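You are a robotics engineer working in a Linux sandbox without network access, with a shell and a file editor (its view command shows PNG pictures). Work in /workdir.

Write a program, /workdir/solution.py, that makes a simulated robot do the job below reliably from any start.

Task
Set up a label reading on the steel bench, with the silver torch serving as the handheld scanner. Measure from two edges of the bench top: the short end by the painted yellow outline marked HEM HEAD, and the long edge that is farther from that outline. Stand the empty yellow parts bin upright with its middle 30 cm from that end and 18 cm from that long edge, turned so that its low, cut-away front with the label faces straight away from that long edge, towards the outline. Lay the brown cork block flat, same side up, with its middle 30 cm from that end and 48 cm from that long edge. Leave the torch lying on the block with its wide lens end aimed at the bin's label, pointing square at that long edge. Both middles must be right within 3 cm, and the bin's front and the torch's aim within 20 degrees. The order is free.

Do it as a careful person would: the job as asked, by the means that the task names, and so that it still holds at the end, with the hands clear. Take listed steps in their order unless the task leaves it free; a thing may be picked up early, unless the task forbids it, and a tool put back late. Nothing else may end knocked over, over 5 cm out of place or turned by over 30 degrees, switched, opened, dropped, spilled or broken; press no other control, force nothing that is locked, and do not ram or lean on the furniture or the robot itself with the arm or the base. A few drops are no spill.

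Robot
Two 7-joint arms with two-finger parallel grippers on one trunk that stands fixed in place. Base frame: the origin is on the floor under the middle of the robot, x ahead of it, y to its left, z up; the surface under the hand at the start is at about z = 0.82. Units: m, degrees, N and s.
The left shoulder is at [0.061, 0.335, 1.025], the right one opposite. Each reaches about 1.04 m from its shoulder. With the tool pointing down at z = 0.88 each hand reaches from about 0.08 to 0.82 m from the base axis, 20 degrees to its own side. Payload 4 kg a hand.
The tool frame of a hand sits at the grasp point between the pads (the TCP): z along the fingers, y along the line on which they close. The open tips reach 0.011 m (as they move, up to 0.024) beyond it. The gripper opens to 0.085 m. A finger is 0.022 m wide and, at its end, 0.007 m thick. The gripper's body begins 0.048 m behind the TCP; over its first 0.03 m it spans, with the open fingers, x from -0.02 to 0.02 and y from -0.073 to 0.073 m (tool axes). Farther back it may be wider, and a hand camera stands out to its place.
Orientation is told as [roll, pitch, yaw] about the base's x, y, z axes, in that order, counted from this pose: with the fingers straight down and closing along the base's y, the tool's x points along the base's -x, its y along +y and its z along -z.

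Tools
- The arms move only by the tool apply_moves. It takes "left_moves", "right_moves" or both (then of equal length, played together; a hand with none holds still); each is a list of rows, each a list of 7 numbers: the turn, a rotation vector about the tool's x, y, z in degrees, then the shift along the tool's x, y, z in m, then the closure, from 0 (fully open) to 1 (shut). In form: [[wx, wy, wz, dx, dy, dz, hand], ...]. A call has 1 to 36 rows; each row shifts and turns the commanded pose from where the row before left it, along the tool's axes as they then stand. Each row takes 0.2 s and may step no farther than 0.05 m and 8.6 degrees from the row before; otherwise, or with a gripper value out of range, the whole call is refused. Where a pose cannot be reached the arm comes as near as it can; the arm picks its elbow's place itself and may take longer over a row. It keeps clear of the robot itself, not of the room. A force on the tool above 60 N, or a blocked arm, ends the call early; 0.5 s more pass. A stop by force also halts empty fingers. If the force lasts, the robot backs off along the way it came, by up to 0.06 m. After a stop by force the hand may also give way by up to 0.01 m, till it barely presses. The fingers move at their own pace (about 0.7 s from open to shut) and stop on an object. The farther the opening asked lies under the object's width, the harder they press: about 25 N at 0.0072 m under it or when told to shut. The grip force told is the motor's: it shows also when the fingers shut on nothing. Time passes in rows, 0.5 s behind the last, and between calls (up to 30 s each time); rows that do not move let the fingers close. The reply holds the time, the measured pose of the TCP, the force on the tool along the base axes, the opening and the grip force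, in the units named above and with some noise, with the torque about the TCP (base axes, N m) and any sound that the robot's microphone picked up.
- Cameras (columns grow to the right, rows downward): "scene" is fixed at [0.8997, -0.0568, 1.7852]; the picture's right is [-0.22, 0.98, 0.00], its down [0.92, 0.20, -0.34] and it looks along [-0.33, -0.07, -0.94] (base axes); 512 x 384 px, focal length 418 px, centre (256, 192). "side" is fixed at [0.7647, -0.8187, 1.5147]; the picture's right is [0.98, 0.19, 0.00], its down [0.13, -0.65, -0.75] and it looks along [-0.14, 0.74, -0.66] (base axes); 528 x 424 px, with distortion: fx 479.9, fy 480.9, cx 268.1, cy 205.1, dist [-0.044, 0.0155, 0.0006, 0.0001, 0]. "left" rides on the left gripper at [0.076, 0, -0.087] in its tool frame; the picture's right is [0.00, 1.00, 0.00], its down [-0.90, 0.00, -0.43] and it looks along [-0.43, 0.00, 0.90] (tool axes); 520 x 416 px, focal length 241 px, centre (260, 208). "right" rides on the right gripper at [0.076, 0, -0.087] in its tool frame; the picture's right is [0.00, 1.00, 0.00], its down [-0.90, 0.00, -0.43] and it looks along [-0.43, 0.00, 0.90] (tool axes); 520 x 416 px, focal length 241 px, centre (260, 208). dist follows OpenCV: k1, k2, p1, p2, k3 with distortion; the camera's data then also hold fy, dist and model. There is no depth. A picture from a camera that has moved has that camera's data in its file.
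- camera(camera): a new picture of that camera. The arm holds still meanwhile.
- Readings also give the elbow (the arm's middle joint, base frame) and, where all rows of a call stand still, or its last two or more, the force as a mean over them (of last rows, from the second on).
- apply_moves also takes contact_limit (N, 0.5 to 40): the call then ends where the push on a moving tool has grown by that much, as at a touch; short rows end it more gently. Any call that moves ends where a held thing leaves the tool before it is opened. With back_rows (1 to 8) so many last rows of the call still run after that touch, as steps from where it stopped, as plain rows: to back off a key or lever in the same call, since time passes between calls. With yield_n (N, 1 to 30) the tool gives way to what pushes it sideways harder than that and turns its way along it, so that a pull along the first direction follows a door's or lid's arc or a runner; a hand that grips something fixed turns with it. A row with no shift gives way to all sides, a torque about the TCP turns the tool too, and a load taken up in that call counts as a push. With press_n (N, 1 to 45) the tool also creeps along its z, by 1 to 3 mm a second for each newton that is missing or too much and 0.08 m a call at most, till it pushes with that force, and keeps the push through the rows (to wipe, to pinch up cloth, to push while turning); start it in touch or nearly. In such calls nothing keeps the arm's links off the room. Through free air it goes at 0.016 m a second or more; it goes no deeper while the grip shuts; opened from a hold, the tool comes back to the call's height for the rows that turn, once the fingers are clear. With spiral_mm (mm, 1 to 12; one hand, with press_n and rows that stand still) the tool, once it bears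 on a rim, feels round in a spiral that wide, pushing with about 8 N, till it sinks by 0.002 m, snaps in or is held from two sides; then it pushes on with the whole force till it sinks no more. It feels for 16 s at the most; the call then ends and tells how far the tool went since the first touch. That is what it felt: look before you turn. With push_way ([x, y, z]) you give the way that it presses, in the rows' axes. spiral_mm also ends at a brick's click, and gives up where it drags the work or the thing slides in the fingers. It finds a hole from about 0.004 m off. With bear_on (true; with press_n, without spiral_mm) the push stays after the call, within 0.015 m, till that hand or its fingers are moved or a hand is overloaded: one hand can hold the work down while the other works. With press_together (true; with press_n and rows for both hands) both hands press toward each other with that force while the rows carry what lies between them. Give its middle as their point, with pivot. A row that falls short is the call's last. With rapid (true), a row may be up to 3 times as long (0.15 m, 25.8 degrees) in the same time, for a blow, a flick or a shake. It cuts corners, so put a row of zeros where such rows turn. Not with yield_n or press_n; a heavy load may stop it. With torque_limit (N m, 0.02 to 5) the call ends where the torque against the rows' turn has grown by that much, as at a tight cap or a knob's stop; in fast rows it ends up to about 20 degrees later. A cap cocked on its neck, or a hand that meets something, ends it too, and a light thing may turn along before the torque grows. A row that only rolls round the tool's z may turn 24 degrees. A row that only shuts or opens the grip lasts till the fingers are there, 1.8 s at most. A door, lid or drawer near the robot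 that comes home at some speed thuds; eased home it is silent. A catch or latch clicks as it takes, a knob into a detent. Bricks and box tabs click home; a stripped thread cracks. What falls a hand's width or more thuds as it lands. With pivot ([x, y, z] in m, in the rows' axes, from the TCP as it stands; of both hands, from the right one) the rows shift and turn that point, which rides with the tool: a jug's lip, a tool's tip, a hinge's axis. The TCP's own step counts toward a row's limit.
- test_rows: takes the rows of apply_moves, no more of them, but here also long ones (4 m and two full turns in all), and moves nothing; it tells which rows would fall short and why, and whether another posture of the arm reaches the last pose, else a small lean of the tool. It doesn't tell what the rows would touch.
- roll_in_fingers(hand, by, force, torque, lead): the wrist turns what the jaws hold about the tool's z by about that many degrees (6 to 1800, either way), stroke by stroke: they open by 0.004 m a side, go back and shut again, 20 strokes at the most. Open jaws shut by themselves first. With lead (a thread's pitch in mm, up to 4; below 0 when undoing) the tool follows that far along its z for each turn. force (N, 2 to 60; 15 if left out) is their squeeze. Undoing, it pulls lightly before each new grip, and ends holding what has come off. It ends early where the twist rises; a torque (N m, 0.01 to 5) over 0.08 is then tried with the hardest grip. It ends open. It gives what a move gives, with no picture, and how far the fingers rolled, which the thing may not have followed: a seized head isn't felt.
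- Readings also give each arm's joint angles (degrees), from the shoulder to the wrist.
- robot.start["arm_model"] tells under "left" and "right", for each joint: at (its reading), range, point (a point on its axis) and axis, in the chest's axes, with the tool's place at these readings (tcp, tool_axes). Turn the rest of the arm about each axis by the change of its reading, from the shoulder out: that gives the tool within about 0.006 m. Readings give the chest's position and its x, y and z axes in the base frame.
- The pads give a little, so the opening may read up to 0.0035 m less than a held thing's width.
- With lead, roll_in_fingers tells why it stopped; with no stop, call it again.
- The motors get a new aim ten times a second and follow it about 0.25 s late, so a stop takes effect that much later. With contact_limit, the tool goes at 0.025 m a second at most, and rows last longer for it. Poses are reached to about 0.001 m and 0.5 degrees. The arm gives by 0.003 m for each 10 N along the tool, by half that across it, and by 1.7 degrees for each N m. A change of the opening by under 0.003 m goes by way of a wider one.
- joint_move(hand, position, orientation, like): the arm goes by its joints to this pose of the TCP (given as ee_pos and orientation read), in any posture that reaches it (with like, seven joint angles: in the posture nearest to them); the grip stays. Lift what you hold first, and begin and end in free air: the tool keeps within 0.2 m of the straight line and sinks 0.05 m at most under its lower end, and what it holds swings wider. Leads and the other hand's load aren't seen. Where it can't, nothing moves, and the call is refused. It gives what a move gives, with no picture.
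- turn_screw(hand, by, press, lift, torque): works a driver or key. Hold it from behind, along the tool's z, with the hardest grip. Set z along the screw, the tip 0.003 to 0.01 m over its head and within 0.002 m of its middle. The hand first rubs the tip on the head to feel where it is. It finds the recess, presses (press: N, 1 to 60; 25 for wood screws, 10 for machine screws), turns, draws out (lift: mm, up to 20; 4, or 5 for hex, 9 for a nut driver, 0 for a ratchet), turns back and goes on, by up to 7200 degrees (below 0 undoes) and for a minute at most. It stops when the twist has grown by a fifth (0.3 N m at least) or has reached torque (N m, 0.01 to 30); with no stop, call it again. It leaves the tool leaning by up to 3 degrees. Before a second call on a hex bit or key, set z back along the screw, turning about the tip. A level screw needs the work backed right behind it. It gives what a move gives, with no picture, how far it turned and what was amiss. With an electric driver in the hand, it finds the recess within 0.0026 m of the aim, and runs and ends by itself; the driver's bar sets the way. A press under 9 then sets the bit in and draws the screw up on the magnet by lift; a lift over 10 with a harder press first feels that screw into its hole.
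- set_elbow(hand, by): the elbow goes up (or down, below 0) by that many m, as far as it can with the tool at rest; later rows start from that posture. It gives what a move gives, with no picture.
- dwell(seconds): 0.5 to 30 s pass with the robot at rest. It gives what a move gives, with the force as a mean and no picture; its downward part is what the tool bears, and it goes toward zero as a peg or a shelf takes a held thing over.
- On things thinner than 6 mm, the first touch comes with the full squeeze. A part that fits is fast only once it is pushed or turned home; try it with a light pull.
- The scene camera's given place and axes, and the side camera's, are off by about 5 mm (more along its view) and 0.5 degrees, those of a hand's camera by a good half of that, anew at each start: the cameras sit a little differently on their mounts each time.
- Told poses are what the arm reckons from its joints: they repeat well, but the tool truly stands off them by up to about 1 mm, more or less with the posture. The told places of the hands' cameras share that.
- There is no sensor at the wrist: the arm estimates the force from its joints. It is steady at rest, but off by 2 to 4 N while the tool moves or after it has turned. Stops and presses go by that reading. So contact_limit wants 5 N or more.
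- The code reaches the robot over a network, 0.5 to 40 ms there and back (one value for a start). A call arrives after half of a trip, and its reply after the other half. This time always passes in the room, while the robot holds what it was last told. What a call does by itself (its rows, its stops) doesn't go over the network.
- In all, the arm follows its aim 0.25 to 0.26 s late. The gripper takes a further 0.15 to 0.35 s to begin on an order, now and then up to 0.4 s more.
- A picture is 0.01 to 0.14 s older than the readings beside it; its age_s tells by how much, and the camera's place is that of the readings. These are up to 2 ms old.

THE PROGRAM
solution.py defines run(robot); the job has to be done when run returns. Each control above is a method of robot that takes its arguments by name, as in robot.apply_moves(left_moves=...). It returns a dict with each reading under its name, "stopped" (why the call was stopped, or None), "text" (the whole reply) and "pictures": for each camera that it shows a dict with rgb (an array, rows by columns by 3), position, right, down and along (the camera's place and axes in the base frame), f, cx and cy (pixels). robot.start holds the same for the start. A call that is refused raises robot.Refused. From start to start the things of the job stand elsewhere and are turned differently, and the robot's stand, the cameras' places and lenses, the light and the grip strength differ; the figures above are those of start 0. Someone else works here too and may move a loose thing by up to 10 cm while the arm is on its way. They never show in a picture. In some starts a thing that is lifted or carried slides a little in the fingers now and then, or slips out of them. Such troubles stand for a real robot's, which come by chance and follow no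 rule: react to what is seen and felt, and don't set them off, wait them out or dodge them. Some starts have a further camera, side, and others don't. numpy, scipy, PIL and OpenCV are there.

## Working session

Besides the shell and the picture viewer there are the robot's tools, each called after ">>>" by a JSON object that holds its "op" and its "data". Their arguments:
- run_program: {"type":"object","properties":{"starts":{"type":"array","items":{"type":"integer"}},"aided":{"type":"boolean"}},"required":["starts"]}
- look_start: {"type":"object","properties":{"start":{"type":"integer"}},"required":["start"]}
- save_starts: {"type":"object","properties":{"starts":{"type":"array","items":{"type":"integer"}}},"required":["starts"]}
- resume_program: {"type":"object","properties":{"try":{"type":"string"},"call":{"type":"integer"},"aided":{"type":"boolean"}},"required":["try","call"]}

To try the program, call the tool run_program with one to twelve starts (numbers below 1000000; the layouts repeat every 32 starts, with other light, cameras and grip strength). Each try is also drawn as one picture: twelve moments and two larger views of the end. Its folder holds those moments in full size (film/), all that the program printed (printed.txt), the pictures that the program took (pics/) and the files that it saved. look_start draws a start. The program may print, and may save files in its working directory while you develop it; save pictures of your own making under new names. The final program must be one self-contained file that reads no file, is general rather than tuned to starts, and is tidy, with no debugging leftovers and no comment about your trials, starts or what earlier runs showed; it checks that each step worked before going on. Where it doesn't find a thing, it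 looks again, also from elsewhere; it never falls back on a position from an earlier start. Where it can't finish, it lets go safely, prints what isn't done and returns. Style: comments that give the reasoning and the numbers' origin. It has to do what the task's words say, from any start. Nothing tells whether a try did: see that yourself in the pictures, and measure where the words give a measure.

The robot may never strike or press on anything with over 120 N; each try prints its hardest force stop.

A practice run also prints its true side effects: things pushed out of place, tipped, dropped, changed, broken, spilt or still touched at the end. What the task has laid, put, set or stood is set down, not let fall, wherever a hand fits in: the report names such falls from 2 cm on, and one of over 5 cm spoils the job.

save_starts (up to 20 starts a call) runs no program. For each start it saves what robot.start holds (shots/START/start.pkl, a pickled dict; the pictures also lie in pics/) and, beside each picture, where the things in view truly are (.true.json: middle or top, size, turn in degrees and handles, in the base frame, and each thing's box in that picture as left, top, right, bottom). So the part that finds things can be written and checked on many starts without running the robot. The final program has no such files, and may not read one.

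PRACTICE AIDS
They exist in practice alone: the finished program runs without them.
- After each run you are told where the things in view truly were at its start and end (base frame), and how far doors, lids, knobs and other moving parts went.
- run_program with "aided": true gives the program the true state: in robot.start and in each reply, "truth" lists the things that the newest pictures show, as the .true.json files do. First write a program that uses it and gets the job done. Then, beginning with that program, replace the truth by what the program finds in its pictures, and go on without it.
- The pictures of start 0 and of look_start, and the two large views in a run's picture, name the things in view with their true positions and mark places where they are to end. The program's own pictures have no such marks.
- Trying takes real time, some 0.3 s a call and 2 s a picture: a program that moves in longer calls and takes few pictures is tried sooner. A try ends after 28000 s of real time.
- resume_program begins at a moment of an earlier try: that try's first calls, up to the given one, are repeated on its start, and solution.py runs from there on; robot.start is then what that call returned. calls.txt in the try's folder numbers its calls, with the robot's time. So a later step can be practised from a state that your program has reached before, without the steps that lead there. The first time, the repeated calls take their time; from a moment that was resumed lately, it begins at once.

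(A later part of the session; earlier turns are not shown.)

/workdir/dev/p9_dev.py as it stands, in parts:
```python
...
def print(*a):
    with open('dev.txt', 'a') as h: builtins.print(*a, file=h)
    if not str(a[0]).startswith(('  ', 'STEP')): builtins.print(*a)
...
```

```bash
cd /workdir; sed -n 1000,1412p solution.py
```

```text
            return
        later = Obstacles(obstacles.heights, earlier)
        taken = Obstacles(later.heights, reserved)
        spots = [self.bench.place(*spot) for spot in box(
            np.arange(0.14, 0.5, 0.04), np.arange(0.14, 0.8, 0.04),
            np.arange(0, thing.symmetry - 0.1, 30 * DEG))]
        spots.sort(key=lambda spot: apart(spot, origin) + 0.6 * apart(spot, goal)
                   + 0.03 * turned(thing, spot, goal))
        good = (spot for spot in spots
                if (apart(spot, origin) > 0.025 or turned(thing, spot, origin) > 20 * DEG)
                and self.may_rest(thing, spot, taken, self.margins.aside)
                and any(grip.cost(spot, later) < self.margins.grip_cost for grip in onward)
                and any(grip.cost(spot, obstacles) < np.inf for grip in grips))
        for spot in itertools.islice(good, 12):
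            step = self.transfer(thing, grips, spot, obstacles)
            if step:
                yield step

    def drag(self, thing, wanted):
        """Slide a low thing by the fingertips on its top, just till the wanted one can be gripped.

        That needs neither room beside it nor the reach to come down on it squarely. The torch is
        touched behind its switch and slid lengthwise only, or it would roll.
        """
        if thing is BIN or self.stacked(thing) or self.least_cost(wanted) < AMPLE.grip_cost:
            return None
        aim = min(self.margins.grip_cost, 0.9 * self.least_cost(wanted))
        obstacles, origin = self.obstacles(thing), self.poses[thing]
        spot, gap, ways = {BLOCK: ((0, 0, 0.03), 0.03, 12), TORCH: ((-0.04, 0, 0.031), 0, 2)}[thing]
        spot = apply(origin, np.array(spot))
        hands = []
        for lean, turn, side in itertools.product(
                np.arange(15, 50, 6) * DEG, np.array([0, -30, 30]) * DEG,
                sorted(SIDES, key=lambda side: abs(spot[1] - shoulder(side)[1]))):
            yaw = np.arctan2(*(spot - shoulder(side))[1::-1]) + turn
            tips = apply(stance_pose([0, 0, 0, yaw, lean]), np.array([-0.011, 0, tip_reach(gap)]))
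            hands.append((side, np.array([*spot - tips, yaw, lean])))
        # It may slide along what it already lies against, but not into anything.
        points = apply(origin, thing_points(thing) * (1 - 0.01 / np.array(thing.size)))
        for length, turn in itertools.product(np.arange(0.015, 0.26, 0.015),
                                              np.arange(ways) * 2 * np.pi / ways):
            way = frame(yaw=heading(origin) + turn)[:3, 0]
            shifts = np.linspace(0, length + 0.01, 9)[:, None] * way    # some to spare, as it lags
            target = frame(*shifts[-1]) @ origin
            if (self.bench.margin(target[:3, 3]) < 0.08
                    or obstacles.room(points + shifts[-1]) < self.margins.dragged
                    or not all(obstacles.room(points + shift) for shift in shifts[2:])):
                continue
            if all(self.after(thing, end).least_cost(wanted) < aim
                   for end in (frame(*way * length) @ origin, target)):
                for side, start in hands:
                    path = [start + (*shift, 0, 0) for shift in shifts]
                    if (all(reaches(side, stance) for stance in (*path, hovering(start)))
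                            and all(obstacles.room_for_hand(stance, gap) for stance in path)):
                        return Step(thing, side, gap, start, [start, path[-1]], target)
        return None
# ------------------------------------------------------------------------------------------------
# Moving
# ------------------------------------------------------------------------------------------------

# Where an idle hand waits: out of the fixed cameras' view, its own camera facing the work.
PARKED = {'left': np.array([0.46, 0.50, 1.16, 80 * DEG, -20 * DEG]),
          'right': np.array([0.46, -0.55, 1.16, -100 * DEG, -20 * DEG])}
ELBOW_UP = [0, 20, 0, 80, 0, 80, 0]     # the posture that arm_angles reckons with
SHUT = 0.0
EMPTY = 0.0015                          # fingers closer than half the bin's wall hold nothing
GAP_PLAY = 0.0045                       # the pads give by up to 0.0035, and the reading is noisy


class Arms:
    """The robot's controls, in stances and finger gaps."""

    def __init__(self, robot):
        self.robot = robot
        self.readings = robot.start
        self.fixed_cameras = [name for name in robot.start['pictures'] if name not in SIDES]
        self.asked_gap = {side: FULL_GAP for side in SIDES}
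        # The clearest View.sideways_error so far; with half not mirroring it tells nothing.
        self.camera_error = {side: (0.5, 0.0) for side in SIDES}

    def pose(self, side):
        return tool_pose(self.readings, side)

    def stance(self, side):
        pose = self.pose(side)
        yaw = np.arctan2(pose[0, 1], -pose[1, 1])
        return unwound(side, np.array([*pose[:3, 3], yaw, np.arctan2(pose[2, 0], -pose[2, 2])]))

    def gap(self, side):
        return self.readings[side + '_finger_gap']

    def holds(self, side, thing):
        return self.gap(side) > EMPTY and abs(self.gap(side) - thing.thickness) <= GAP_PLAY

    def look(self, camera):
        view = View(camera, self.robot.camera(camera=camera)['pictures'][camera], self.readings)
        if view.on_hand:
            tool = self.pose(camera)
            error = min(self.camera_error[camera], view.sideways_error(tool, self.gap(camera)))
            self.camera_error[camera] = error
            view.position -= tool[:3, 1] * error[1]
        return view

    def _row(self, side, motion):
        closure = np.clip(1 - self.asked_gap[side] / FULL_GAP, 0, 1)
        return [float(value) for value in (*motion, closure)]

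    def _play(self, side, rows, **options):
        for first in range(0, len(rows), 36):
            moves = {side + '_moves': rows[first:first + 36]}
            self.readings = self.robot.apply_moves(**moves, **options)
            if self.readings['stopped']:
                return self.readings['stopped']
        return None

    def move(self, side, stances, shift=0.04, turn=8 * DEG, **options):
        """Go through the stances by rows of that size; gives the reason if the move was stopped."""
        knots = [self.stance(side), *stances]
        poses = [self.pose(side)] + [stance_pose(stance) for leg in zip(knots, knots[1:])
                                     for stance in between(*leg, shift, turn)[1:]]
        rows = []
        for before, after in zip(poses, poses[1:]):
            change = np.linalg.inv(before) @ after
            twist = Rotation.from_matrix(change[:3, :3]).as_rotvec(degrees=True)
            twist *= min(1.0, 8.5 / max(np.linalg.norm(twist), 1e-6))       # a row's limit is 8.6
            rows.append(self._row(side, [*twist, *change[:3, 3]]))
        return self._play(side, rows, **options)

    def go(self, side, stances, **options):
        """Move, and make sure that the hand has arrived."""
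        for _ in range(2):
            stopped = self.move(side, stances, **options)
            if stopped:
                raise Setback(f'the {side} hand was stopped: {stopped}')
            stances = stances[-1:]
            off = np.linalg.inv(stance_pose(stances[0])) @ self.pose(side)
            if (np.linalg.norm(off[:3, 3]) < 0.004
                    and Rotation.from_matrix(off[:3, :3]).magnitude() < 2.5 * DEG):
                return
            if np.linalg.norm(self.readings[side + '_wrist_force']) > 10:
                break           # something holds it back; a second go would only press harder
        raise Setback(f'the {side} hand fell short')

    def lower(self, side, floor):
        """Go straight down, to that height at the most; tells whether something was touched."""
        stance = self.stance(side)
        # At 1.5 mm a row the arm's lag of 0.25 s adds only some 6 N after the touch.
        return self.move(side, [raised(stance, floor - stance[2])], shift=0.0015, contact_limit=6)

    def set_gap(self, side, gap):
        if gap != self.asked_gap[side]:
            self.asked_gap[side] = gap
            self._play(side, [self._row(side, [0] * 6)])

    def rise(self, side):
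        """Draw the empty hand back along its fingers to travel height."""
        stance = self.stance(side)
        if stance[2] < TRAVEL_Z - 0.005:
            self.move(side, [backed(stance, TRAVEL_Z - stance[2])], shift=0.025)

    def travel(self, side, stance):
        """Take the open hand to a stance at travel height; by the joints if rows fall short."""
        self.rise(side)
        self.set_gap(side, FULL_GAP)
        try:
            self.go(side, [unwound(side, stance)])
        except Setback:
            if self.readings['stopped'] or not self.swing(side, raised(stance, 0.04)):
                raise
            self.go(side, [unwound(side, stance)])

    def swing(self, side, stance):
        """Go by the joints, into the elbow-up posture; tells whether the robot found a way."""
        turn = Rotation.from_matrix(stance_pose(stance)[:3, :3] @ np.diag([-1.0, 1, -1]))
        try:
            self.readings = self.robot.joint_move(
                hand=side, position=stance[:3].tolist(),
                orientation=turn.as_euler('xyz', degrees=True).tolist(), like=ELBOW_UP)
        except self.robot.Refused:
            return False
        return True

    def park(self, side):
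        if np.linalg.norm(self.stance(side)[:3] - PARKED[side][:3]) > 0.02:
            self.travel(side, PARKED[side])

    def look_at(self, spot):
        """A picture of a spot on the bench, by the nearer hand pointing at it from 0.28 m above."""
        side = min(SIDES, key=lambda side: abs(spot[1] - shoulder(side)[1]))
        way = spot - shoulder(side)
        yaw, distance = np.arctan2(way[1], way[0]), np.hypot(way[0], way[1])
        out = np.clip(distance - 0.1, 0.35, 0.6)        # well within reach and clear of the trunk
        place = apply(frame(*shoulder(side)[:2], BENCH_Z, yaw), np.array([out, 0, 0.28]))
        self.travel(side, np.array([*place, yaw, min(np.arctan2(distance - out, 0.28), 45 * DEG)]))
        view = self.look(side)
        self.park(side)
        return view


# ------------------------------------------------------------------------------------------------
# The job
# ------------------------------------------------------------------------------------------------

MOST_ROUNDS = 27            # three things, up to three steps for each, three tries for each step
MOST_SETBACKS = 7           # in a row; so many are no chance mishaps any more


class Job:
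    def __init__(self, robot):
        self.arms = Arms(robot)
        self.bench = None
        self.poses = {}
        self.clutter = None
        self.missed = None      # a thing that a close look did not find where it was expected
        self.head_felt = False  # the fingers have told which end of the torch is which
        self.undone = list(THINGS)

    def planner(self):
        return Planner(self.bench, self.clutter, self.poses)

    def others(self, thing):
        return {other: pose for other, pose in self.poses.items() if other is not thing}

    def run(self):
        for side in SIDES:
            self.arms.swing(side, PARKED[side])
        setbacks = 0
        for rounds in itertools.count():
            try:
                self.survey()
                self.undone = self.planner().pending()
                if not self.undone:
                    return
                if rounds >= MOST_ROUNDS:
                    raise GiveUp('the things did not stay in place')
                self.carry_out(self.planner().next_step())
                setbacks = 0
            except Setback as setback:
                print(f'Looking again: {setback}.')
                setbacks += 1
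                if setbacks == MOST_SETBACKS:
                    raise GiveUp(str(setback)) from setback

    # -- Looking ---------------------------------------------------------------------------------

    def survey(self):
        """Find the bench's corner, the three things and the clutter, with the hands clear."""
        for side in SIDES:
            self.arms.park(side)
        views = [self.arms.look(camera) for camera in (*self.arms.fixed_cameras, *SIDES)]
        self.bench = self.bench or self.find_bench(views)
        for thing in THINGS:
            self.poses[thing] = self.find(views, thing)
        self.missed = None
        self.clutter = map_clutter(views, self.bench, self.poses)

    def find_bench(self, views):
        """If these views leave the corner in doubt, look along the bench's near part too."""
        more = (self.arms.look_at(spot) for spot in box([0.5], (0.3, 0, -0.3), [BENCH_Z]))
        for seen in itertools.accumulate(([view] for view in more), initial=views):
            bench = Bench(seen)
            if bench.confirmed(seen):
                return bench
        raise Setback('the corner of the bench by the painted outline is not to be seen')

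    def find(self, views, thing):
        """Where the thing is. Whatever the far views leave in doubt is looked at from close by."""
        known, others = self.poses.get(thing), self.others(thing)
        if known is not None and thing is not self.missed:
            sighting = fit(views, thing, known, others, bias=1.0)   # close looks tell its front
            if (sighting.match > GLIMPSED and apart(known, sighting.pose) < 0.016
                    and turned(thing, known, sighting.pose) < 12 * DEG):
                return known
        hint = search(views, thing, self.bench, others)
        if known is None and hint.match > PLAIN:
            return hint.pose
        places = [hint.pose, known] if hint.match > PLAIN else [known, hint.pose]
        places += [self.bench.place(*place) for place in box((0.15, 0.42), (0.15, 0.42, 0.7), [0])]
        for spot in (place[:3, 3] for place in places if place is not None):
            sighting = search([self.arms.look_at(spot)], thing, self.bench, others, spot)
            expected = known is not None and apart(known, sighting.pose) < 0.03
            if sighting.match > (FOUND if expected else PLAIN):
                return sighting.pose
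        raise Setback(f'the {thing.name} is not to be seen')

    def look_closely(self, side, thing):
        """Measure the thing with the hand's camera; gives how far its ends were off."""
        views, known = [self.arms.look(side)], self.poses[thing]
        if thing is TORCH and apart(known, self.poses[BLOCK]) < 0.18:   # it may have nudged its bed
            bed = fit(views, BLOCK, self.poses[BLOCK], self.others(BLOCK))
            if bed.match > GLIMPSED:
                self.poses[BLOCK] = bed.pose
        # Front and back differ by 4 % of the bin's outline and by 24 % of the torch's. Less than a
        # quarter of that is no reason to doubt which way it faces; what was felt is never doubted.
        bias = (1.0 if self.head_felt else 0.06) if thing is TORCH else 0.01
        sighting = fit_resting(views, thing, known, self.others(thing), bias)
        if sighting.match < FOUND:
            self.missed, self.head_felt = thing, False
            raise Setback(f'the {thing.name} is not where it was')
        self.poses[thing] = sighting.pose
        return (np.linalg.norm(sighting.pose[:3, 3] - known[:3, 3])
                + turned(thing, known, sighting.pose) * thing.size[0] / 2)

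    def check_grip(self, step):
        if not self.arms.holds(step.side, step.thing):
            raise Setback(f'the fingers do not hold the {step.thing.name} as they should')

    def slide(self, step, held):
        """How far, seen from above, the block has slid from where it was gripped.

        The bin fills the picture, and the torch mirrors the fingers; for these two, the look after
        setting them down tells.
        """
        if step.thing is not BLOCK:
            return np.zeros(2)
        expected = self.arms.pose(step.side) @ held
        sighting = fit_held([self.arms.look(step.side)], BLOCK, expected, step.grip.spot)
        return (sighting.pose - expected)[:2, 3] * (sighting.match > PLAIN)

    # -- Handling --------------------------------------------------------------------------------

    def carry_out(self, step):
        step = self.approach(step)
        if not step:
            return
        if step.grip:
            self.carry(step)
        else:
            self.drag(step)
        self.arms.move(step.side, [hovering(self.arms.stance(step.side))], shift=0.025)
        self.arms.set_gap(step.side, FULL_GAP)
        self.look_closely(step.side, step.thing)

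    def approach(self, step):
        """Bring the fingers to the thing, looking on the way; gives the step as last planned."""
        arms, thing, side = self.arms, step.thing, step.side
        close = False
        for _ in range(8):
            if close:
                arms.set_gap(side, step.gap)
                arms.go(side, [self.over(step)], shift=0.03)
            else:
                arms.travel(side, hovering(step.start))
            known = self.poses[thing]
            hidden = close and step.gap == SHUT         # behind the fingers
            shifted = 0.0 if hidden else self.look_closely(side, thing)
            before = step.start
            step.follow(self.poses[thing] @ np.linalg.inv(known))
            if close and shifted < 0.008:       # no more than two looks differ by: the plan stands
                end = step.start if step.grip else raised(step.start, 0.008)
                arms.go(side, [self.over(step), end], shift=0.005, contact_limit=10)
                return step
            if not self.planner().pending():
                return None
            if step.grip or shifted > 0.012:    # a drag is not given up for a grip that just fits
                step = self.planner().next_step(step)
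            if (step.thing, step.side) != (thing, side):
                return None
            close = np.abs(step.start - before).max() < 0.2 and shifted < 0.02
        raise Setback(f'the {thing.name} does not lie still')

    @staticmethod
    def over(step):
        """The stance with the fingertips just above the thing."""
        return backed(step.start, 0.055 if step.grip else 0.03)

    def drag(self, step):
        """Feel for the thing's top, then slide it; the rubber pads hold better than the bench."""
        arms, side = self.arms, step.side
        if not arms.lower(side, step.start[2] - 0.012):
            raise Setback(f'the {step.thing.name} is not under the fingertips')
        arms.move(side, [arms.stance(side) + step.route[-1] - step.start], shift=0.005,
                  press_n=6, push_way=(-arms.pose(side)[2, :3]).tolist())
        self.poses[step.thing] = step.target

    def carry(self, step):
        """Grip the thing, carry it along the route and set it down."""
        arms, thing, side = self.arms, step.thing, step.side
        arms.set_gap(side, SHUT)
        held = np.linalg.inv(stance_pose(step.start)) @ self.poses[thing]
        self.head_felt = thing is TORCH and arms.gap(side) > TORCH.thickness + GAP_PLAY
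        if self.head_felt:      # too thick for the barrel, so the torch lies the other way round
            self.poses[TORCH] = self.poses[TORCH] @ frame(yaw=np.pi)
        try:
            self.check_grip(step)
            arms.go(side, step.route[:1], shift=0.01)
            self.check_grip(step)
            arms.go(side, step.route[1:], shift=0.02, turn=6 * DEG)
            self.check_grip(step)
            self.poses[thing] = step.target
            arms.go(side, [step.route[-1] - (*self.slide(step, held), 0, 0, 0)], shift=0.01)
        finally:
            self.set_down(step)

    def set_down(self, step):
        """Lower the hand until what it holds bears on the block or the bench, then let go."""
        arms, side = self.arms, step.side
        on_bench = step.grip.stance(frame(z=BENCH_Z))[2]
        if arms.gap(side) > EMPTY and arms.stance(side)[2] > on_bench + 0.002:
            arms.lower(side, on_bench - 0.005)
        arms.set_gap(side, step.gap)


def run(robot):
    job = Job(robot)
    try:
        job.run()
        print('The bin, the block and the torch are in place.')
    except (GiveUp, robot.Refused) as trouble:
        print(f'Stopped: {trouble}. Not in place: {", ".join(thing.name for thing in job.undone)}.')
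        for side in SIDES:      # Job.carry has set down whatever they held
            with contextlib.suppress(robot.Refused):
                job.arms.rise(side)
```

View /workdir/runs/023_start3229/film.png

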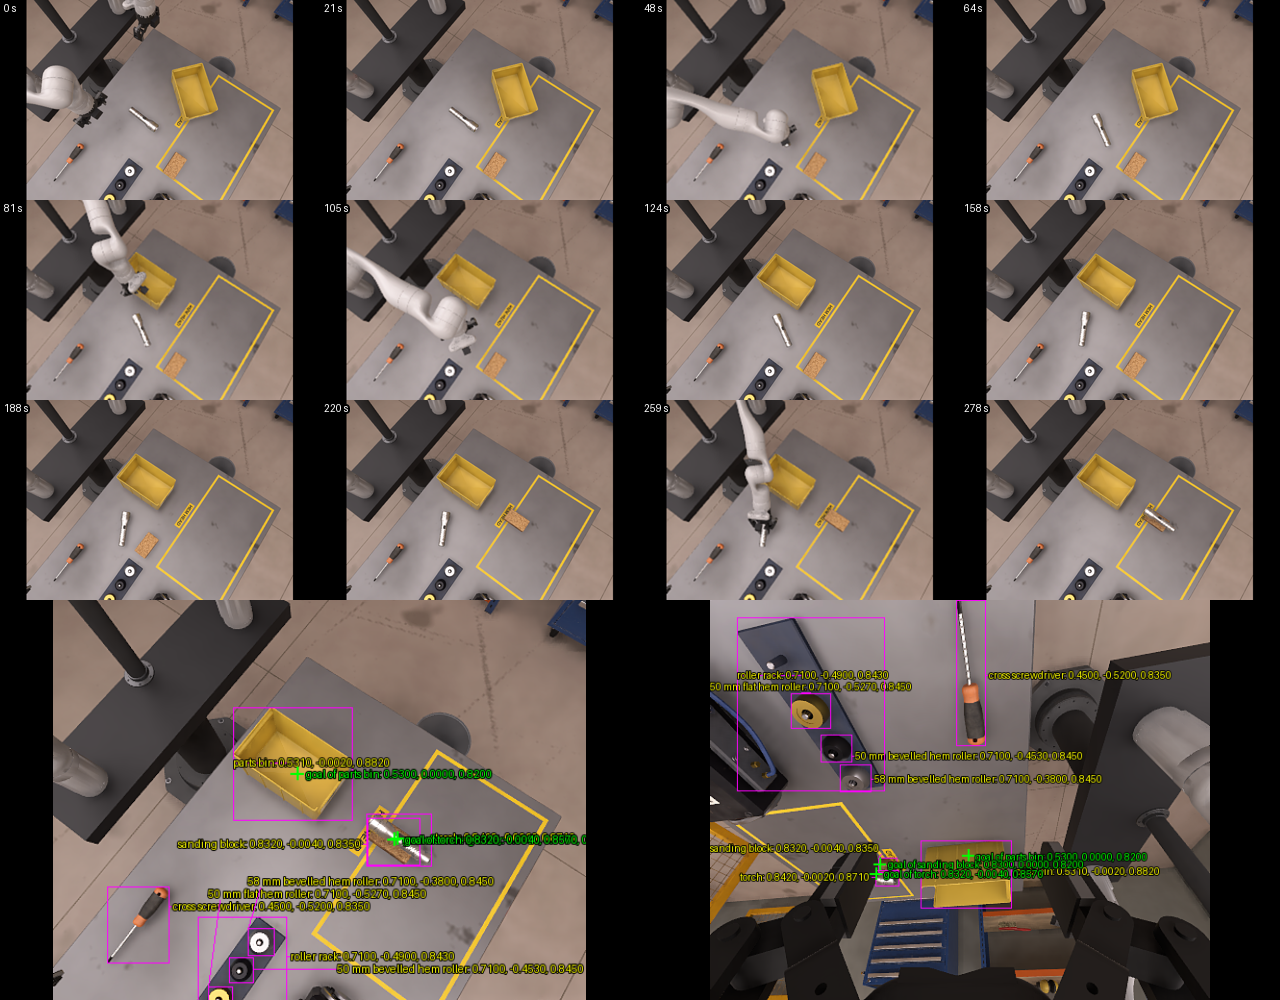

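```bash
cd /workdir; cat runs/023_start3229/calls.txt | tr '\n' ';'; echo; ls runs/023_start3229/pics | grep png | tr '\n' ' '; echo; cat dev/build.sh; tail -c 200 dev/p3_plan.py; head -c 300 dev/p4_act.py; tail -c 100 dev/p2_see.py; head -c 100 dev/p3_plan.py; python3 -m pycodestyle --max-line-length=100 solution.py; python3 -m pyflakes solution.py
```

```text
1 10.1 s joint_move;2 20.7 s joint_move;3 20.7 s camera;4 20.8 s camera;5 20.9 s camera;6 21.1 s camera;7 26.6 s apply_moves;8 26.7 s camera;9 28.0 s apply_moves;10 29.3 s apply_moves;11 29.4 s camera;12 31.1 s apply_moves;13 32.4 s apply_moves;14 33.5 s apply_moves;15 33.5 s camera;16 35.2 s apply_moves;17 36.5 s apply_moves;18 36.6 s camera;19 39.9 s apply_moves;20 41.2 s apply_moves;21 42.3 s apply_moves;22 47.7 s apply_moves;23 48.4 s apply_moves;24 52.6 s apply_moves;25 53.8 s apply_moves;26 55.7 s apply_moves;27 56.9 s apply_moves;28 56.9 s camera;29 63.9 s apply_moves;30 64.0 s camera;31 64.0 s camera;32 64.1 s camera;33 64.2 s camera;34 69.3 s apply_moves;35 69.4 s camera;36 71.6 s apply_moves;37 72.7 s apply_moves;38 72.8 s camera;39 76.0 s apply_moves;40 77.6 s apply_moves;41 78.7 s apply_moves;42 81.2 s apply_moves;43 82.0 s apply_moves;44 85.4 s apply_moves;45 86.7 s apply_moves;46 88.5 s apply_moves;47 89.8 s apply_moves;48 89.9 s camera;49 93.5 s apply_moves;50 93.6 s camera;51 93.7 s camera;52 93.7 s camera;53 93.8 s camera;54 105.4 s apply_moves;55 105.4 s camera;56 107.4 s apply_moves;57 108.8 s apply_moves;58 108.8 s camera;59 112.2 s apply_moves;60 113.8 s apply_moves;61 114.9 s apply_moves;62 115.7 s apply_moves;63 118.0 s apply_moves;64 119.8 s apply_moves;65 120.9 s apply_moves;66 123.7 s apply_moves;67 123.7 s camera;68 123.8 s camera;69 123.9 s camera;70 124.0 s camera;71 135.1 s apply_moves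;72 135.2 s camera;73 137.4 s apply_moves;74 138.8 s apply_moves;75 138.8 s camera;76 142.1 s apply_moves;77 143.4 s apply_moves;78 144.4 s apply_moves;79 146.1 s apply_moves;80 146.9 s apply_moves;81 150.7 s apply_moves;82 152.0 s apply_moves;83 154.0 s apply_moves;84 155.3 s apply_moves;85 155.3 s camera;86 157.8 s apply_moves;87 157.8 s camera;88 157.9 s camera;89 158.1 s camera;90 158.2 s camera;91 165.7 s apply_moves;92 165.8 s camera;93 167.4 s apply_moves;94 168.9 s apply_moves;95 169.0 s camera;96 170.8 s apply_moves;97 173.6 s apply_moves;98 180.8 s apply_moves;99 182.7 s apply_moves;100 184.3 s apply_moves;101 184.3 s camera;102 187.9 s apply_moves;103 188.0 s camera;104 188.1 s camera;105 188.2 s camera;106 188.2 s camera;107 194.5 s apply_moves;108 194.5 s camera;109 196.2 s apply_moves;110 196.2 s camera;111 200.1 s apply_moves;112 201.9 s apply_moves;113 203.0 s apply_moves;114 207.9 s apply_moves;115 207.9 s camera;116 208.8 s apply_moves;117 212.6 s apply_moves;118 213.7 s apply_moves;119 216.0 s apply_moves;120 216.1 s camera;121 219.9 s apply_moves;122 219.9 s camera;123 220.0 s camera;124 220.1 s camera;125 220.2 s camera;126 225.3 s apply_moves;127 225.4 s camera;128 226.9 s apply_moves;129 228.5 s apply_moves;130 228.5 s camera;131 232.2 s apply_moves;132 234.2 s apply_moves;133 236.2 s apply_moves;134 237.8 s apply_moves;135 239.7 s apply_moves;136 240.8 s apply_moves;137 245.2 s apply_moves;138 245.2 s camera;139 245.3 s camera;140 245.4 s camera;141 245.5 s camera;142 250.6 s apply_moves;143 250.6 s camera;144 252.2 s apply_moves;145 253.7 s apply_moves;146 253.8 s camera;147 257.5 s apply_moves;148 259.0 s apply_moves;149 260.6 s apply_moves;150 265.3 s apply_moves;151 266.0 s apply_moves;152 269.4 s apply_moves;153 270.8 s apply_moves;154 272.9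 s apply_moves;155 274.1 s apply_moves;156 274.1 s camera;157 278.0 s apply_moves;158 278.1 s camera;159 278.2 s camera;160 278.3 s camera;161 278.4 s camera;
000_left.png 000_right.png 000_scene.png 000_side.png 005_scene.png 006_side.png 007_left.png 008_right.png 011_right.png 014_right.png 019_right.png 022_right.png 035_right.png 038_scene.png 039_side.png 040_left.png 041_right.png 044_left.png 047_left.png 060_left.png 063_scene.png 064_side.png 065_left.png 066_right.png 069_right.png 072_right.png 083_scene.png 084_side.png 085_left.png 086_right.png 089_right.png 092_right.png 104_right.png 106_scene.png 107_side.png 108_left.png 109_right.png 111_right.png 115_right.png 122_right.png 124_scene.png 125_side.png 126_left.png 127_right.png 129_right.png 131_right.png 137_right.png 143_right.png 145_scene.png 146_side.png 147_left.png 148_right.png 150_left.png 153_left.png 163_scene.png 164_side.png 165_left.png 166_right.png 168_left.png 171_left.png 183_left.png 185_scene.png 186_side.png 187_left.png 188_right.png 
cd /workdir/dev; cat p0_head.py p1_shapes.py p2_see.py p3_plan.py p4_act.py > see.py
if [ "$1" = final ]; then cp see.py ../solution.py; else cat see.py p9_dev.py > ../solution.py; fi
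                         and all(obstacles.room_for_hand(stance, gap) for stance in path)):
                        return Step(thing, side, gap, start, [start, path[-1]], target)
        return None
# ------------------------------------------------------------------------------------------------
# Moving
# ------------------------------------------------------------------------------------------------

# Where an idle hand waits: out of the fixed cameras' view, its own camera facing the work.
pply(np.linalg.inv(self.corner), points)
        return np.minimum(local[..., 0], -local[..., 1])


# ------------------------------------------------------------------------------------------------
#
python3.13: No module named pycodestyle
python3.13: No module named pyflakes
```

```bash
cd /workdir; cat > solution.py <<'E'
def run(robot):
    print(robot.start['text'])
E
```

```text
(no output)
```

>>> {"op": "resume_program", "data": {"try": "023_start3229", "call": 60}}

```text
start 3229: the program ran to its end; ended at 114 s after 0 calls; force stops 0; side effects: torch is still touched; picture: runs/024_start3229/film.png
truly, at the start (base frame, m): parts bin middle [0.741, 0.083, 0.882], turned 50.0 degrees; sanding block middle [0.864, -0.242, 0.835], turned -90.0 degrees; torch middle [0.613, -0.151, 0.842], turned -3.0 degrees; 58 mm bevelled hem roller middle [0.71, -0.38, 0.845], turned -90.0 degrees; cross screwdriver middle [0.45, -0.52, 0.835], turned -90.0 degrees; 50 mm bevelled hem roller middle [0.71, -0.453, 0.845], turned -90.0 degrees; roller rack middle [0.71, -0.49, 0.843], turned -90.0 degrees; 50 mm flat hem roller middle [0.71, -0.527, 0.845], turned -90.0 degrees
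truly, at the end (base frame, m): parts bin middle [0.531, -0.002, 0.882], turned 90.0 degrees; sanding block middle [0.864, -0.242, 0.835], turned -90.0 degrees; torch middle [0.643, -0.199, 0.842], turned 152.0 degrees; 58 mm bevelled hem roller middle [0.71, -0.38, 0.845], turned -90.0 degrees; 50 mm bevelled hem roller middle [0.71, -0.453, 0.845], turned -90.0 degrees; roller rack middle [0.71, -0.49, 0.843], turned -90.0 degrees; 50 mm flat hem roller middle [0.71, -0.527, 0.845], turned -90.0 degrees; cross screwdriver middle [0.45, -0.52, 0.835], turned -90.0 degrees; roller hemming head middle [0.972, -0.607, 0.875], turned -90.0 degrees
t: 113.8
left_ee_pos: [0.458, 0.5, 1.1575]
left_orientation: [0.0, -20.4, -99.7]
left_wrist_force: [1.2, 0.7, -1.3]
left_mean force: [0.87, 0.16, -1.59]
left_torque: [-0.15, 0.34, -0.18]
left_finger_gap: 0.0851
left_grasp_force: 0.1
left_joint angles: [-14.7, 28.6, 38.1, 55.8, -30.2, 117.0, -38.5]
left_elbow: [0.2562, 0.3881, 1.3921]
right_ee_pos: [0.6581, -0.209, 0.8483]
right_orientation: [0.0, -0.2, 150.1]
right_wrist_force: [-0.3, 0.8, 2.0]
right_mean force: [0.43, 0.47, 1.35]
right_torque: [0.14, -0.11, -0.01]
right_finger_gap: 0.0297
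right_grasp_force: 29.6
right_joint angles: [12.9, 50.7, 3.5, 64.3, -3.1, 65.2, -39.2]
right_elbow: [0.3789, -0.263, 1.291]
right joints allow a turn about the tool's z of: [160.0, -240.0]
chest position: [-0.0001, -0.0, 1.0247]
chest axes: [[1.0, 0.0, 0.0], [0.0, 1.0, 0.0], [0.0, 0.0, 1.0]]
```

>>> {"op": "resume_program", "data": {"try": "023_start3229", "call": 61}}

```text
start 3229: the program ran to its end; ended at 115 s after 0 calls; force stops 0; side effects: torch is still touched; picture: runs/025_start3229/film.png
truly, at the start (base frame, m): parts bin middle [0.741, 0.083, 0.882], turned 50.0 degrees; sanding block middle [0.864, -0.242, 0.835], turned -90.0 degrees; torch middle [0.613, -0.151, 0.842], turned -3.0 degrees; 58 mm bevelled hem roller middle [0.71, -0.38, 0.845], turned -90.0 degrees; cross screwdriver middle [0.45, -0.52, 0.835], turned -90.0 degrees; 50 mm bevelled hem roller middle [0.71, -0.453, 0.845], turned -90.0 degrees; roller rack middle [0.71, -0.49, 0.843], turned -90.0 degrees; 50 mm flat hem roller middle [0.71, -0.527, 0.845], turned -90.0 degrees
truly, at the end (base frame, m): parts bin middle [0.531, -0.002, 0.882], turned 90.0 degrees; sanding block middle [0.864, -0.242, 0.835], turned -90.0 degrees; torch middle [0.643, -0.198, 0.863], turned 152.0 degrees; 58 mm bevelled hem roller middle [0.71, -0.38, 0.845], turned -90.0 degrees; 50 mm bevelled hem roller middle [0.71, -0.453, 0.845], turned -90.0 degrees; roller rack middle [0.71, -0.49, 0.843], turned -90.0 degrees; 50 mm flat hem roller middle [0.71, -0.527, 0.845], turned -90.0 degrees; cross screwdriver middle [0.45, -0.52, 0.835], turned -90.0 degrees; roller hemming head middle [0.972, -0.607, 0.875], turned -90.0 degrees
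t: 114.9
left_ee_pos: [0.4581, 0.5, 1.1575]
left_orientation: [0.0, -20.4, -99.7]
left_wrist_force: [1.2, 1.1, -0.9]
left_torque: [-0.28, 0.21, -0.25]
left_finger_gap: 0.0851
left_grasp_force: 0.0
left_joint angles: [-14.7, 28.6, 38.1, 55.8, -30.2, 117.0, -38.5]
left_elbow: [0.2559, 0.3877, 1.3921]
right_ee_pos: [0.6582, -0.2082, 0.8694]
right_orientation: [0.0, 0.0, 150.1]
right_wrist_force: [1.2, -0.7, -2.6]
right_torque: [0.22, -0.06, 0.0]
right_finger_gap: 0.0297
right_grasp_force: 29.7
right_joint angles: [13.1, 49.4, 3.7, 63.0, -3.0, 67.7, -39.4]
right_elbow: [0.3729, -0.2629, 1.298]
right joints allow a turn about the tool's z of: [160.0, -240.0]
chest position: [-0.0001, -0.0, 1.0247]
chest axes: [[1.0, 0.0, 0.0], [0.0, 1.0, 0.0], [0.0, 0.0, 1.0]]
```

>>> {"op": "resume_program", "data": {"try": "023_start3229", "call": 62}}

```text
start 3229: the program ran to its end; ended at 116 s after 0 calls; force stops 0; side effects: torch is still touched; picture: runs/026_start3229/film.png
truly, at the start (base frame, m): parts bin middle [0.741, 0.083, 0.882], turned 50.0 degrees; sanding block middle [0.864, -0.242, 0.835], turned -90.0 degrees; torch middle [0.613, -0.151, 0.842], turned -3.0 degrees; 58 mm bevelled hem roller middle [0.71, -0.38, 0.845], turned -90.0 degrees; cross screwdriver middle [0.45, -0.52, 0.835], turned -90.0 degrees; 50 mm bevelled hem roller middle [0.71, -0.453, 0.845], turned -90.0 degrees; roller rack middle [0.71, -0.49, 0.843], turned -90.0 degrees; 50 mm flat hem roller middle [0.71, -0.527, 0.845], turned -90.0 degrees
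truly, at the end (base frame, m): parts bin middle [0.531, -0.002, 0.882], turned 90.0 degrees; sanding block middle [0.864, -0.242, 0.835], turned -90.0 degrees; torch middle [0.641, -0.199, 0.855], turned 152.0 degrees; 58 mm bevelled hem roller middle [0.71, -0.38, 0.845], turned -90.0 degrees; 50 mm bevelled hem roller middle [0.71, -0.453, 0.845], turned -90.0 degrees; roller rack middle [0.71, -0.49, 0.843], turned -90.0 degrees; 50 mm flat hem roller middle [0.71, -0.527, 0.845], turned -90.0 degrees; cross screwdriver middle [0.45, -0.52, 0.835], turned -90.0 degrees; roller hemming head middle [0.972, -0.607, 0.875], turned -90.0 degrees
t: 115.7
left_ee_pos: [0.4581, 0.5, 1.1575]
left_orientation: [0.0, -20.4, -99.7]
left_wrist_force: [1.1, 0.4, -0.3]
left_torque: [-0.16, 0.21, -0.19]
left_finger_gap: 0.0851
left_grasp_force: 0.0
left_joint angles: [-14.7, 28.6, 38.1, 55.8, -30.2, 117.0, -38.5]
left_elbow: [0.2559, 0.3877, 1.3921]
right_ee_pos: [0.6562, -0.2097, 0.8614]
right_orientation: [0.0, -0.1, 150.1]
right_wrist_force: [1.5, 0.4, -0.1]
right_torque: [0.06, -0.07, 0.03]
right_finger_gap: 0.0297
right_grasp_force: 29.7
right_joint angles: [13.0, 49.6, 3.6, 64.2, -3.0, 66.4, -39.3]
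right_elbow: [0.3739, -0.2629, 1.297]
right joints allow a turn about the tool's z of: [160.0, -240.0]
chest position: [-0.0001, -0.0, 1.0247]
chest axes: [[1.0, 0.0, 0.0], [0.0, 1.0, 0.0], [0.0, 0.0, 1.0]]
```

>>> {"op": "resume_program", "data": {"try": "023_start3227", "call": 51}}

```text
start 3227: the program ran to its end; ended at 92 s after 0 calls; force stops 0; side effects: sanding block is still touched; picture: runs/027_start3227/film.png
truly, at the start (base frame, m): parts bin middle [0.708, 0.097, 0.882], turned 50.0 degrees; sanding block middle [0.654, -0.172, 0.835], turned -90.0 degrees; torch middle [0.533, -0.125, 0.842], turned -136.0 degrees; cross screwdriver middle [0.4, -0.377, 0.835], turned -90.0 degrees; 58 mm bevelled hem roller middle [0.66, -0.38, 0.845], turned -90.0 degrees; 50 mm bevelled hem roller middle [0.66, -0.453, 0.845], turned -90.0 degrees; roller rack middle [0.66, -0.49, 0.843], turned -90.0 degrees; 50 mm flat hem roller middle [0.66, -0.527, 0.845], turned -90.0 degrees
truly, at the end (base frame, m): parts bin middle [0.476, -0.006, 0.882], turned 90.0 degrees; sanding block middle [0.7, -0.202, 0.835], turned -90.0 degrees; torch middle [0.499, -0.19, 0.842], turned -158.0 degrees; 58 mm bevelled hem roller middle [0.66, -0.38, 0.845], turned -90.0 degrees; 50 mm bevelled hem roller middle [0.66, -0.453, 0.845], turned -90.0 degrees; roller rack middle [0.66, -0.49, 0.843], turned -90.0 degrees; cross screwdriver middle [0.4, -0.377, 0.835], turned -90.0 degrees; roller hemming head middle [0.922, -0.607, 0.875], turned -90.0 degrees
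t: 91.8
left_ee_pos: [0.4603, 0.4996, 1.1617]
left_orientation: [0.1, -19.9, -100.1]
left_wrist_force: [-2.2, -2.2, 0.3]
left_torque: [0.01, -0.14, 0.3]
left_finger_gap: 0.0852
left_grasp_force: 0.0
left_joint angles: [-14.6, 28.7, 38.0, 54.6, -30.2, 117.5, -38.8]
left_elbow: [0.2569, 0.3879, 1.3919]
right_ee_pos: [0.6611, -0.1788, 0.8619]
right_orientation: [1.9, 17.7, -88.7]
right_wrist_force: [1.0, 1.7, 2.3]
right_torque: [-0.19, 0.16, -0.18]
right_finger_gap: 0.0857
right_grasp_force: 0.7
right_joint angles: [-1.7, 49.9, -14.5, 68.3, -7.4, 58.9, 87.2]
right_elbow: [0.3809, -0.345, 1.297]
right joints allow a turn about the tool's z of: [290.0, -120.0]
chest position: [-0.0003, 0.0001, 1.0249]
chest axes: [[1.0, 0.0, 0.0001], [0.0, 1.0, 0.0], [-0.0001, 0.0, 1.0]]
stopped in row 13 (right hand): the force on the tool changed by as much as was asked; the commanded pose now lies on the row's line, as far along as the tool got
```

```bash
cd /workdir; cp dev/bak/final_v2.py solution.py
```

```text
(no output)
```

```bash
cd /workdir/dev; python3 - <<'E'
p='p4_act.py'; s=open(p).read()
a='''        """Move, and make sure that the hand has arrived."""
        for _ in range(2):
'''
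b='''        """Move, and make sure that the hand has arrived; a miss is corrected once."""
        for slack in (0.004, 0.006):    # under the 0.007 that the tightest grip leaves on each side
'''
assert s.count(a)==1; s=s.replace(a,b)
a="np.linalg.norm(off[:3, 3]) < 0.004"
assert s.count(a)==1; s=s.replace(a,"np.linalg.norm(off[:3, 3]) < slack")
open(p,'w').write(s)
p='p3_plan.py'; s=open(p).read().rstrip('\n')+'\n\n\n'; open(p,'w').write(s)
E
sh build.sh final; cd ..; diff solution.py dev/bak/final_v2.py; awk 'length>100' solution.py; python3 -c "import solution"; cp solution.py dev/bak/final_v3.py; cat dev/be.py | head -40
```

```text
1056,1057d1055
< 
< 
1131,1132c1129,1130
<         """Move, and make sure that the hand has arrived; a miss is corrected once."""
<         for slack in (0.004, 0.006):    # under the 0.007 that the tightest grip leaves on each side
---
>         """Move, and make sure that the hand has arrived."""
>         for _ in range(2):
1138c1136
<             if (np.linalg.norm(off[:3, 3]) < slack
---
>             if (np.linalg.norm(off[:3, 3]) < 0.004
import glob,re,sys
XY="0(.35,.30) 1(.30,.25) 2(.30,.30) 3(.30,.30) 4(.30,.30) 5(.35,.30) 6(.35,.25) 7(.35,.25) 8(.30,.30) 9(.30,.35) 10(.35,.25) 11(.25,.30) 12(.35,.25) 13(.35,.25) 14(.30,.35) 15(.35,.25) 16(.35,.30) 17(.30,.30) 18(.30,.30) 19(.30,.35) 20(.35,.35) 21(.25,.35) 22(.30,.30) 23(.30,.30) 24(.25,.30) 25(.30,.30) 26(.35,.25) 27(.30,.30) 28(.35,.25) 29(.35,.30) 30(.30,.30) 31(.25,.35)"
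XY={int(a):(float(b),float(c)) for a,b,c in re.findall(r'(\d+)\((.*?),(.*?)\)',XY)}
if __name__=='__main__':
  for d in sorted(sum([glob.glob('/workdir/runs/'+a) for a in sys.argv[1:]],[])):
    n=int(d.split('start')[1]); m=re.search(r'bench \((\S+) (\S+) \S+ y(\S+)',open(d+'/dev.txt').read())
    print(n,'(%.0f %.0f %s)'%((float(m[1])-XY[n%32][0])*1000,(float(m[2])-XY[n%32][1])*1000,m[3]),end='; ')
```

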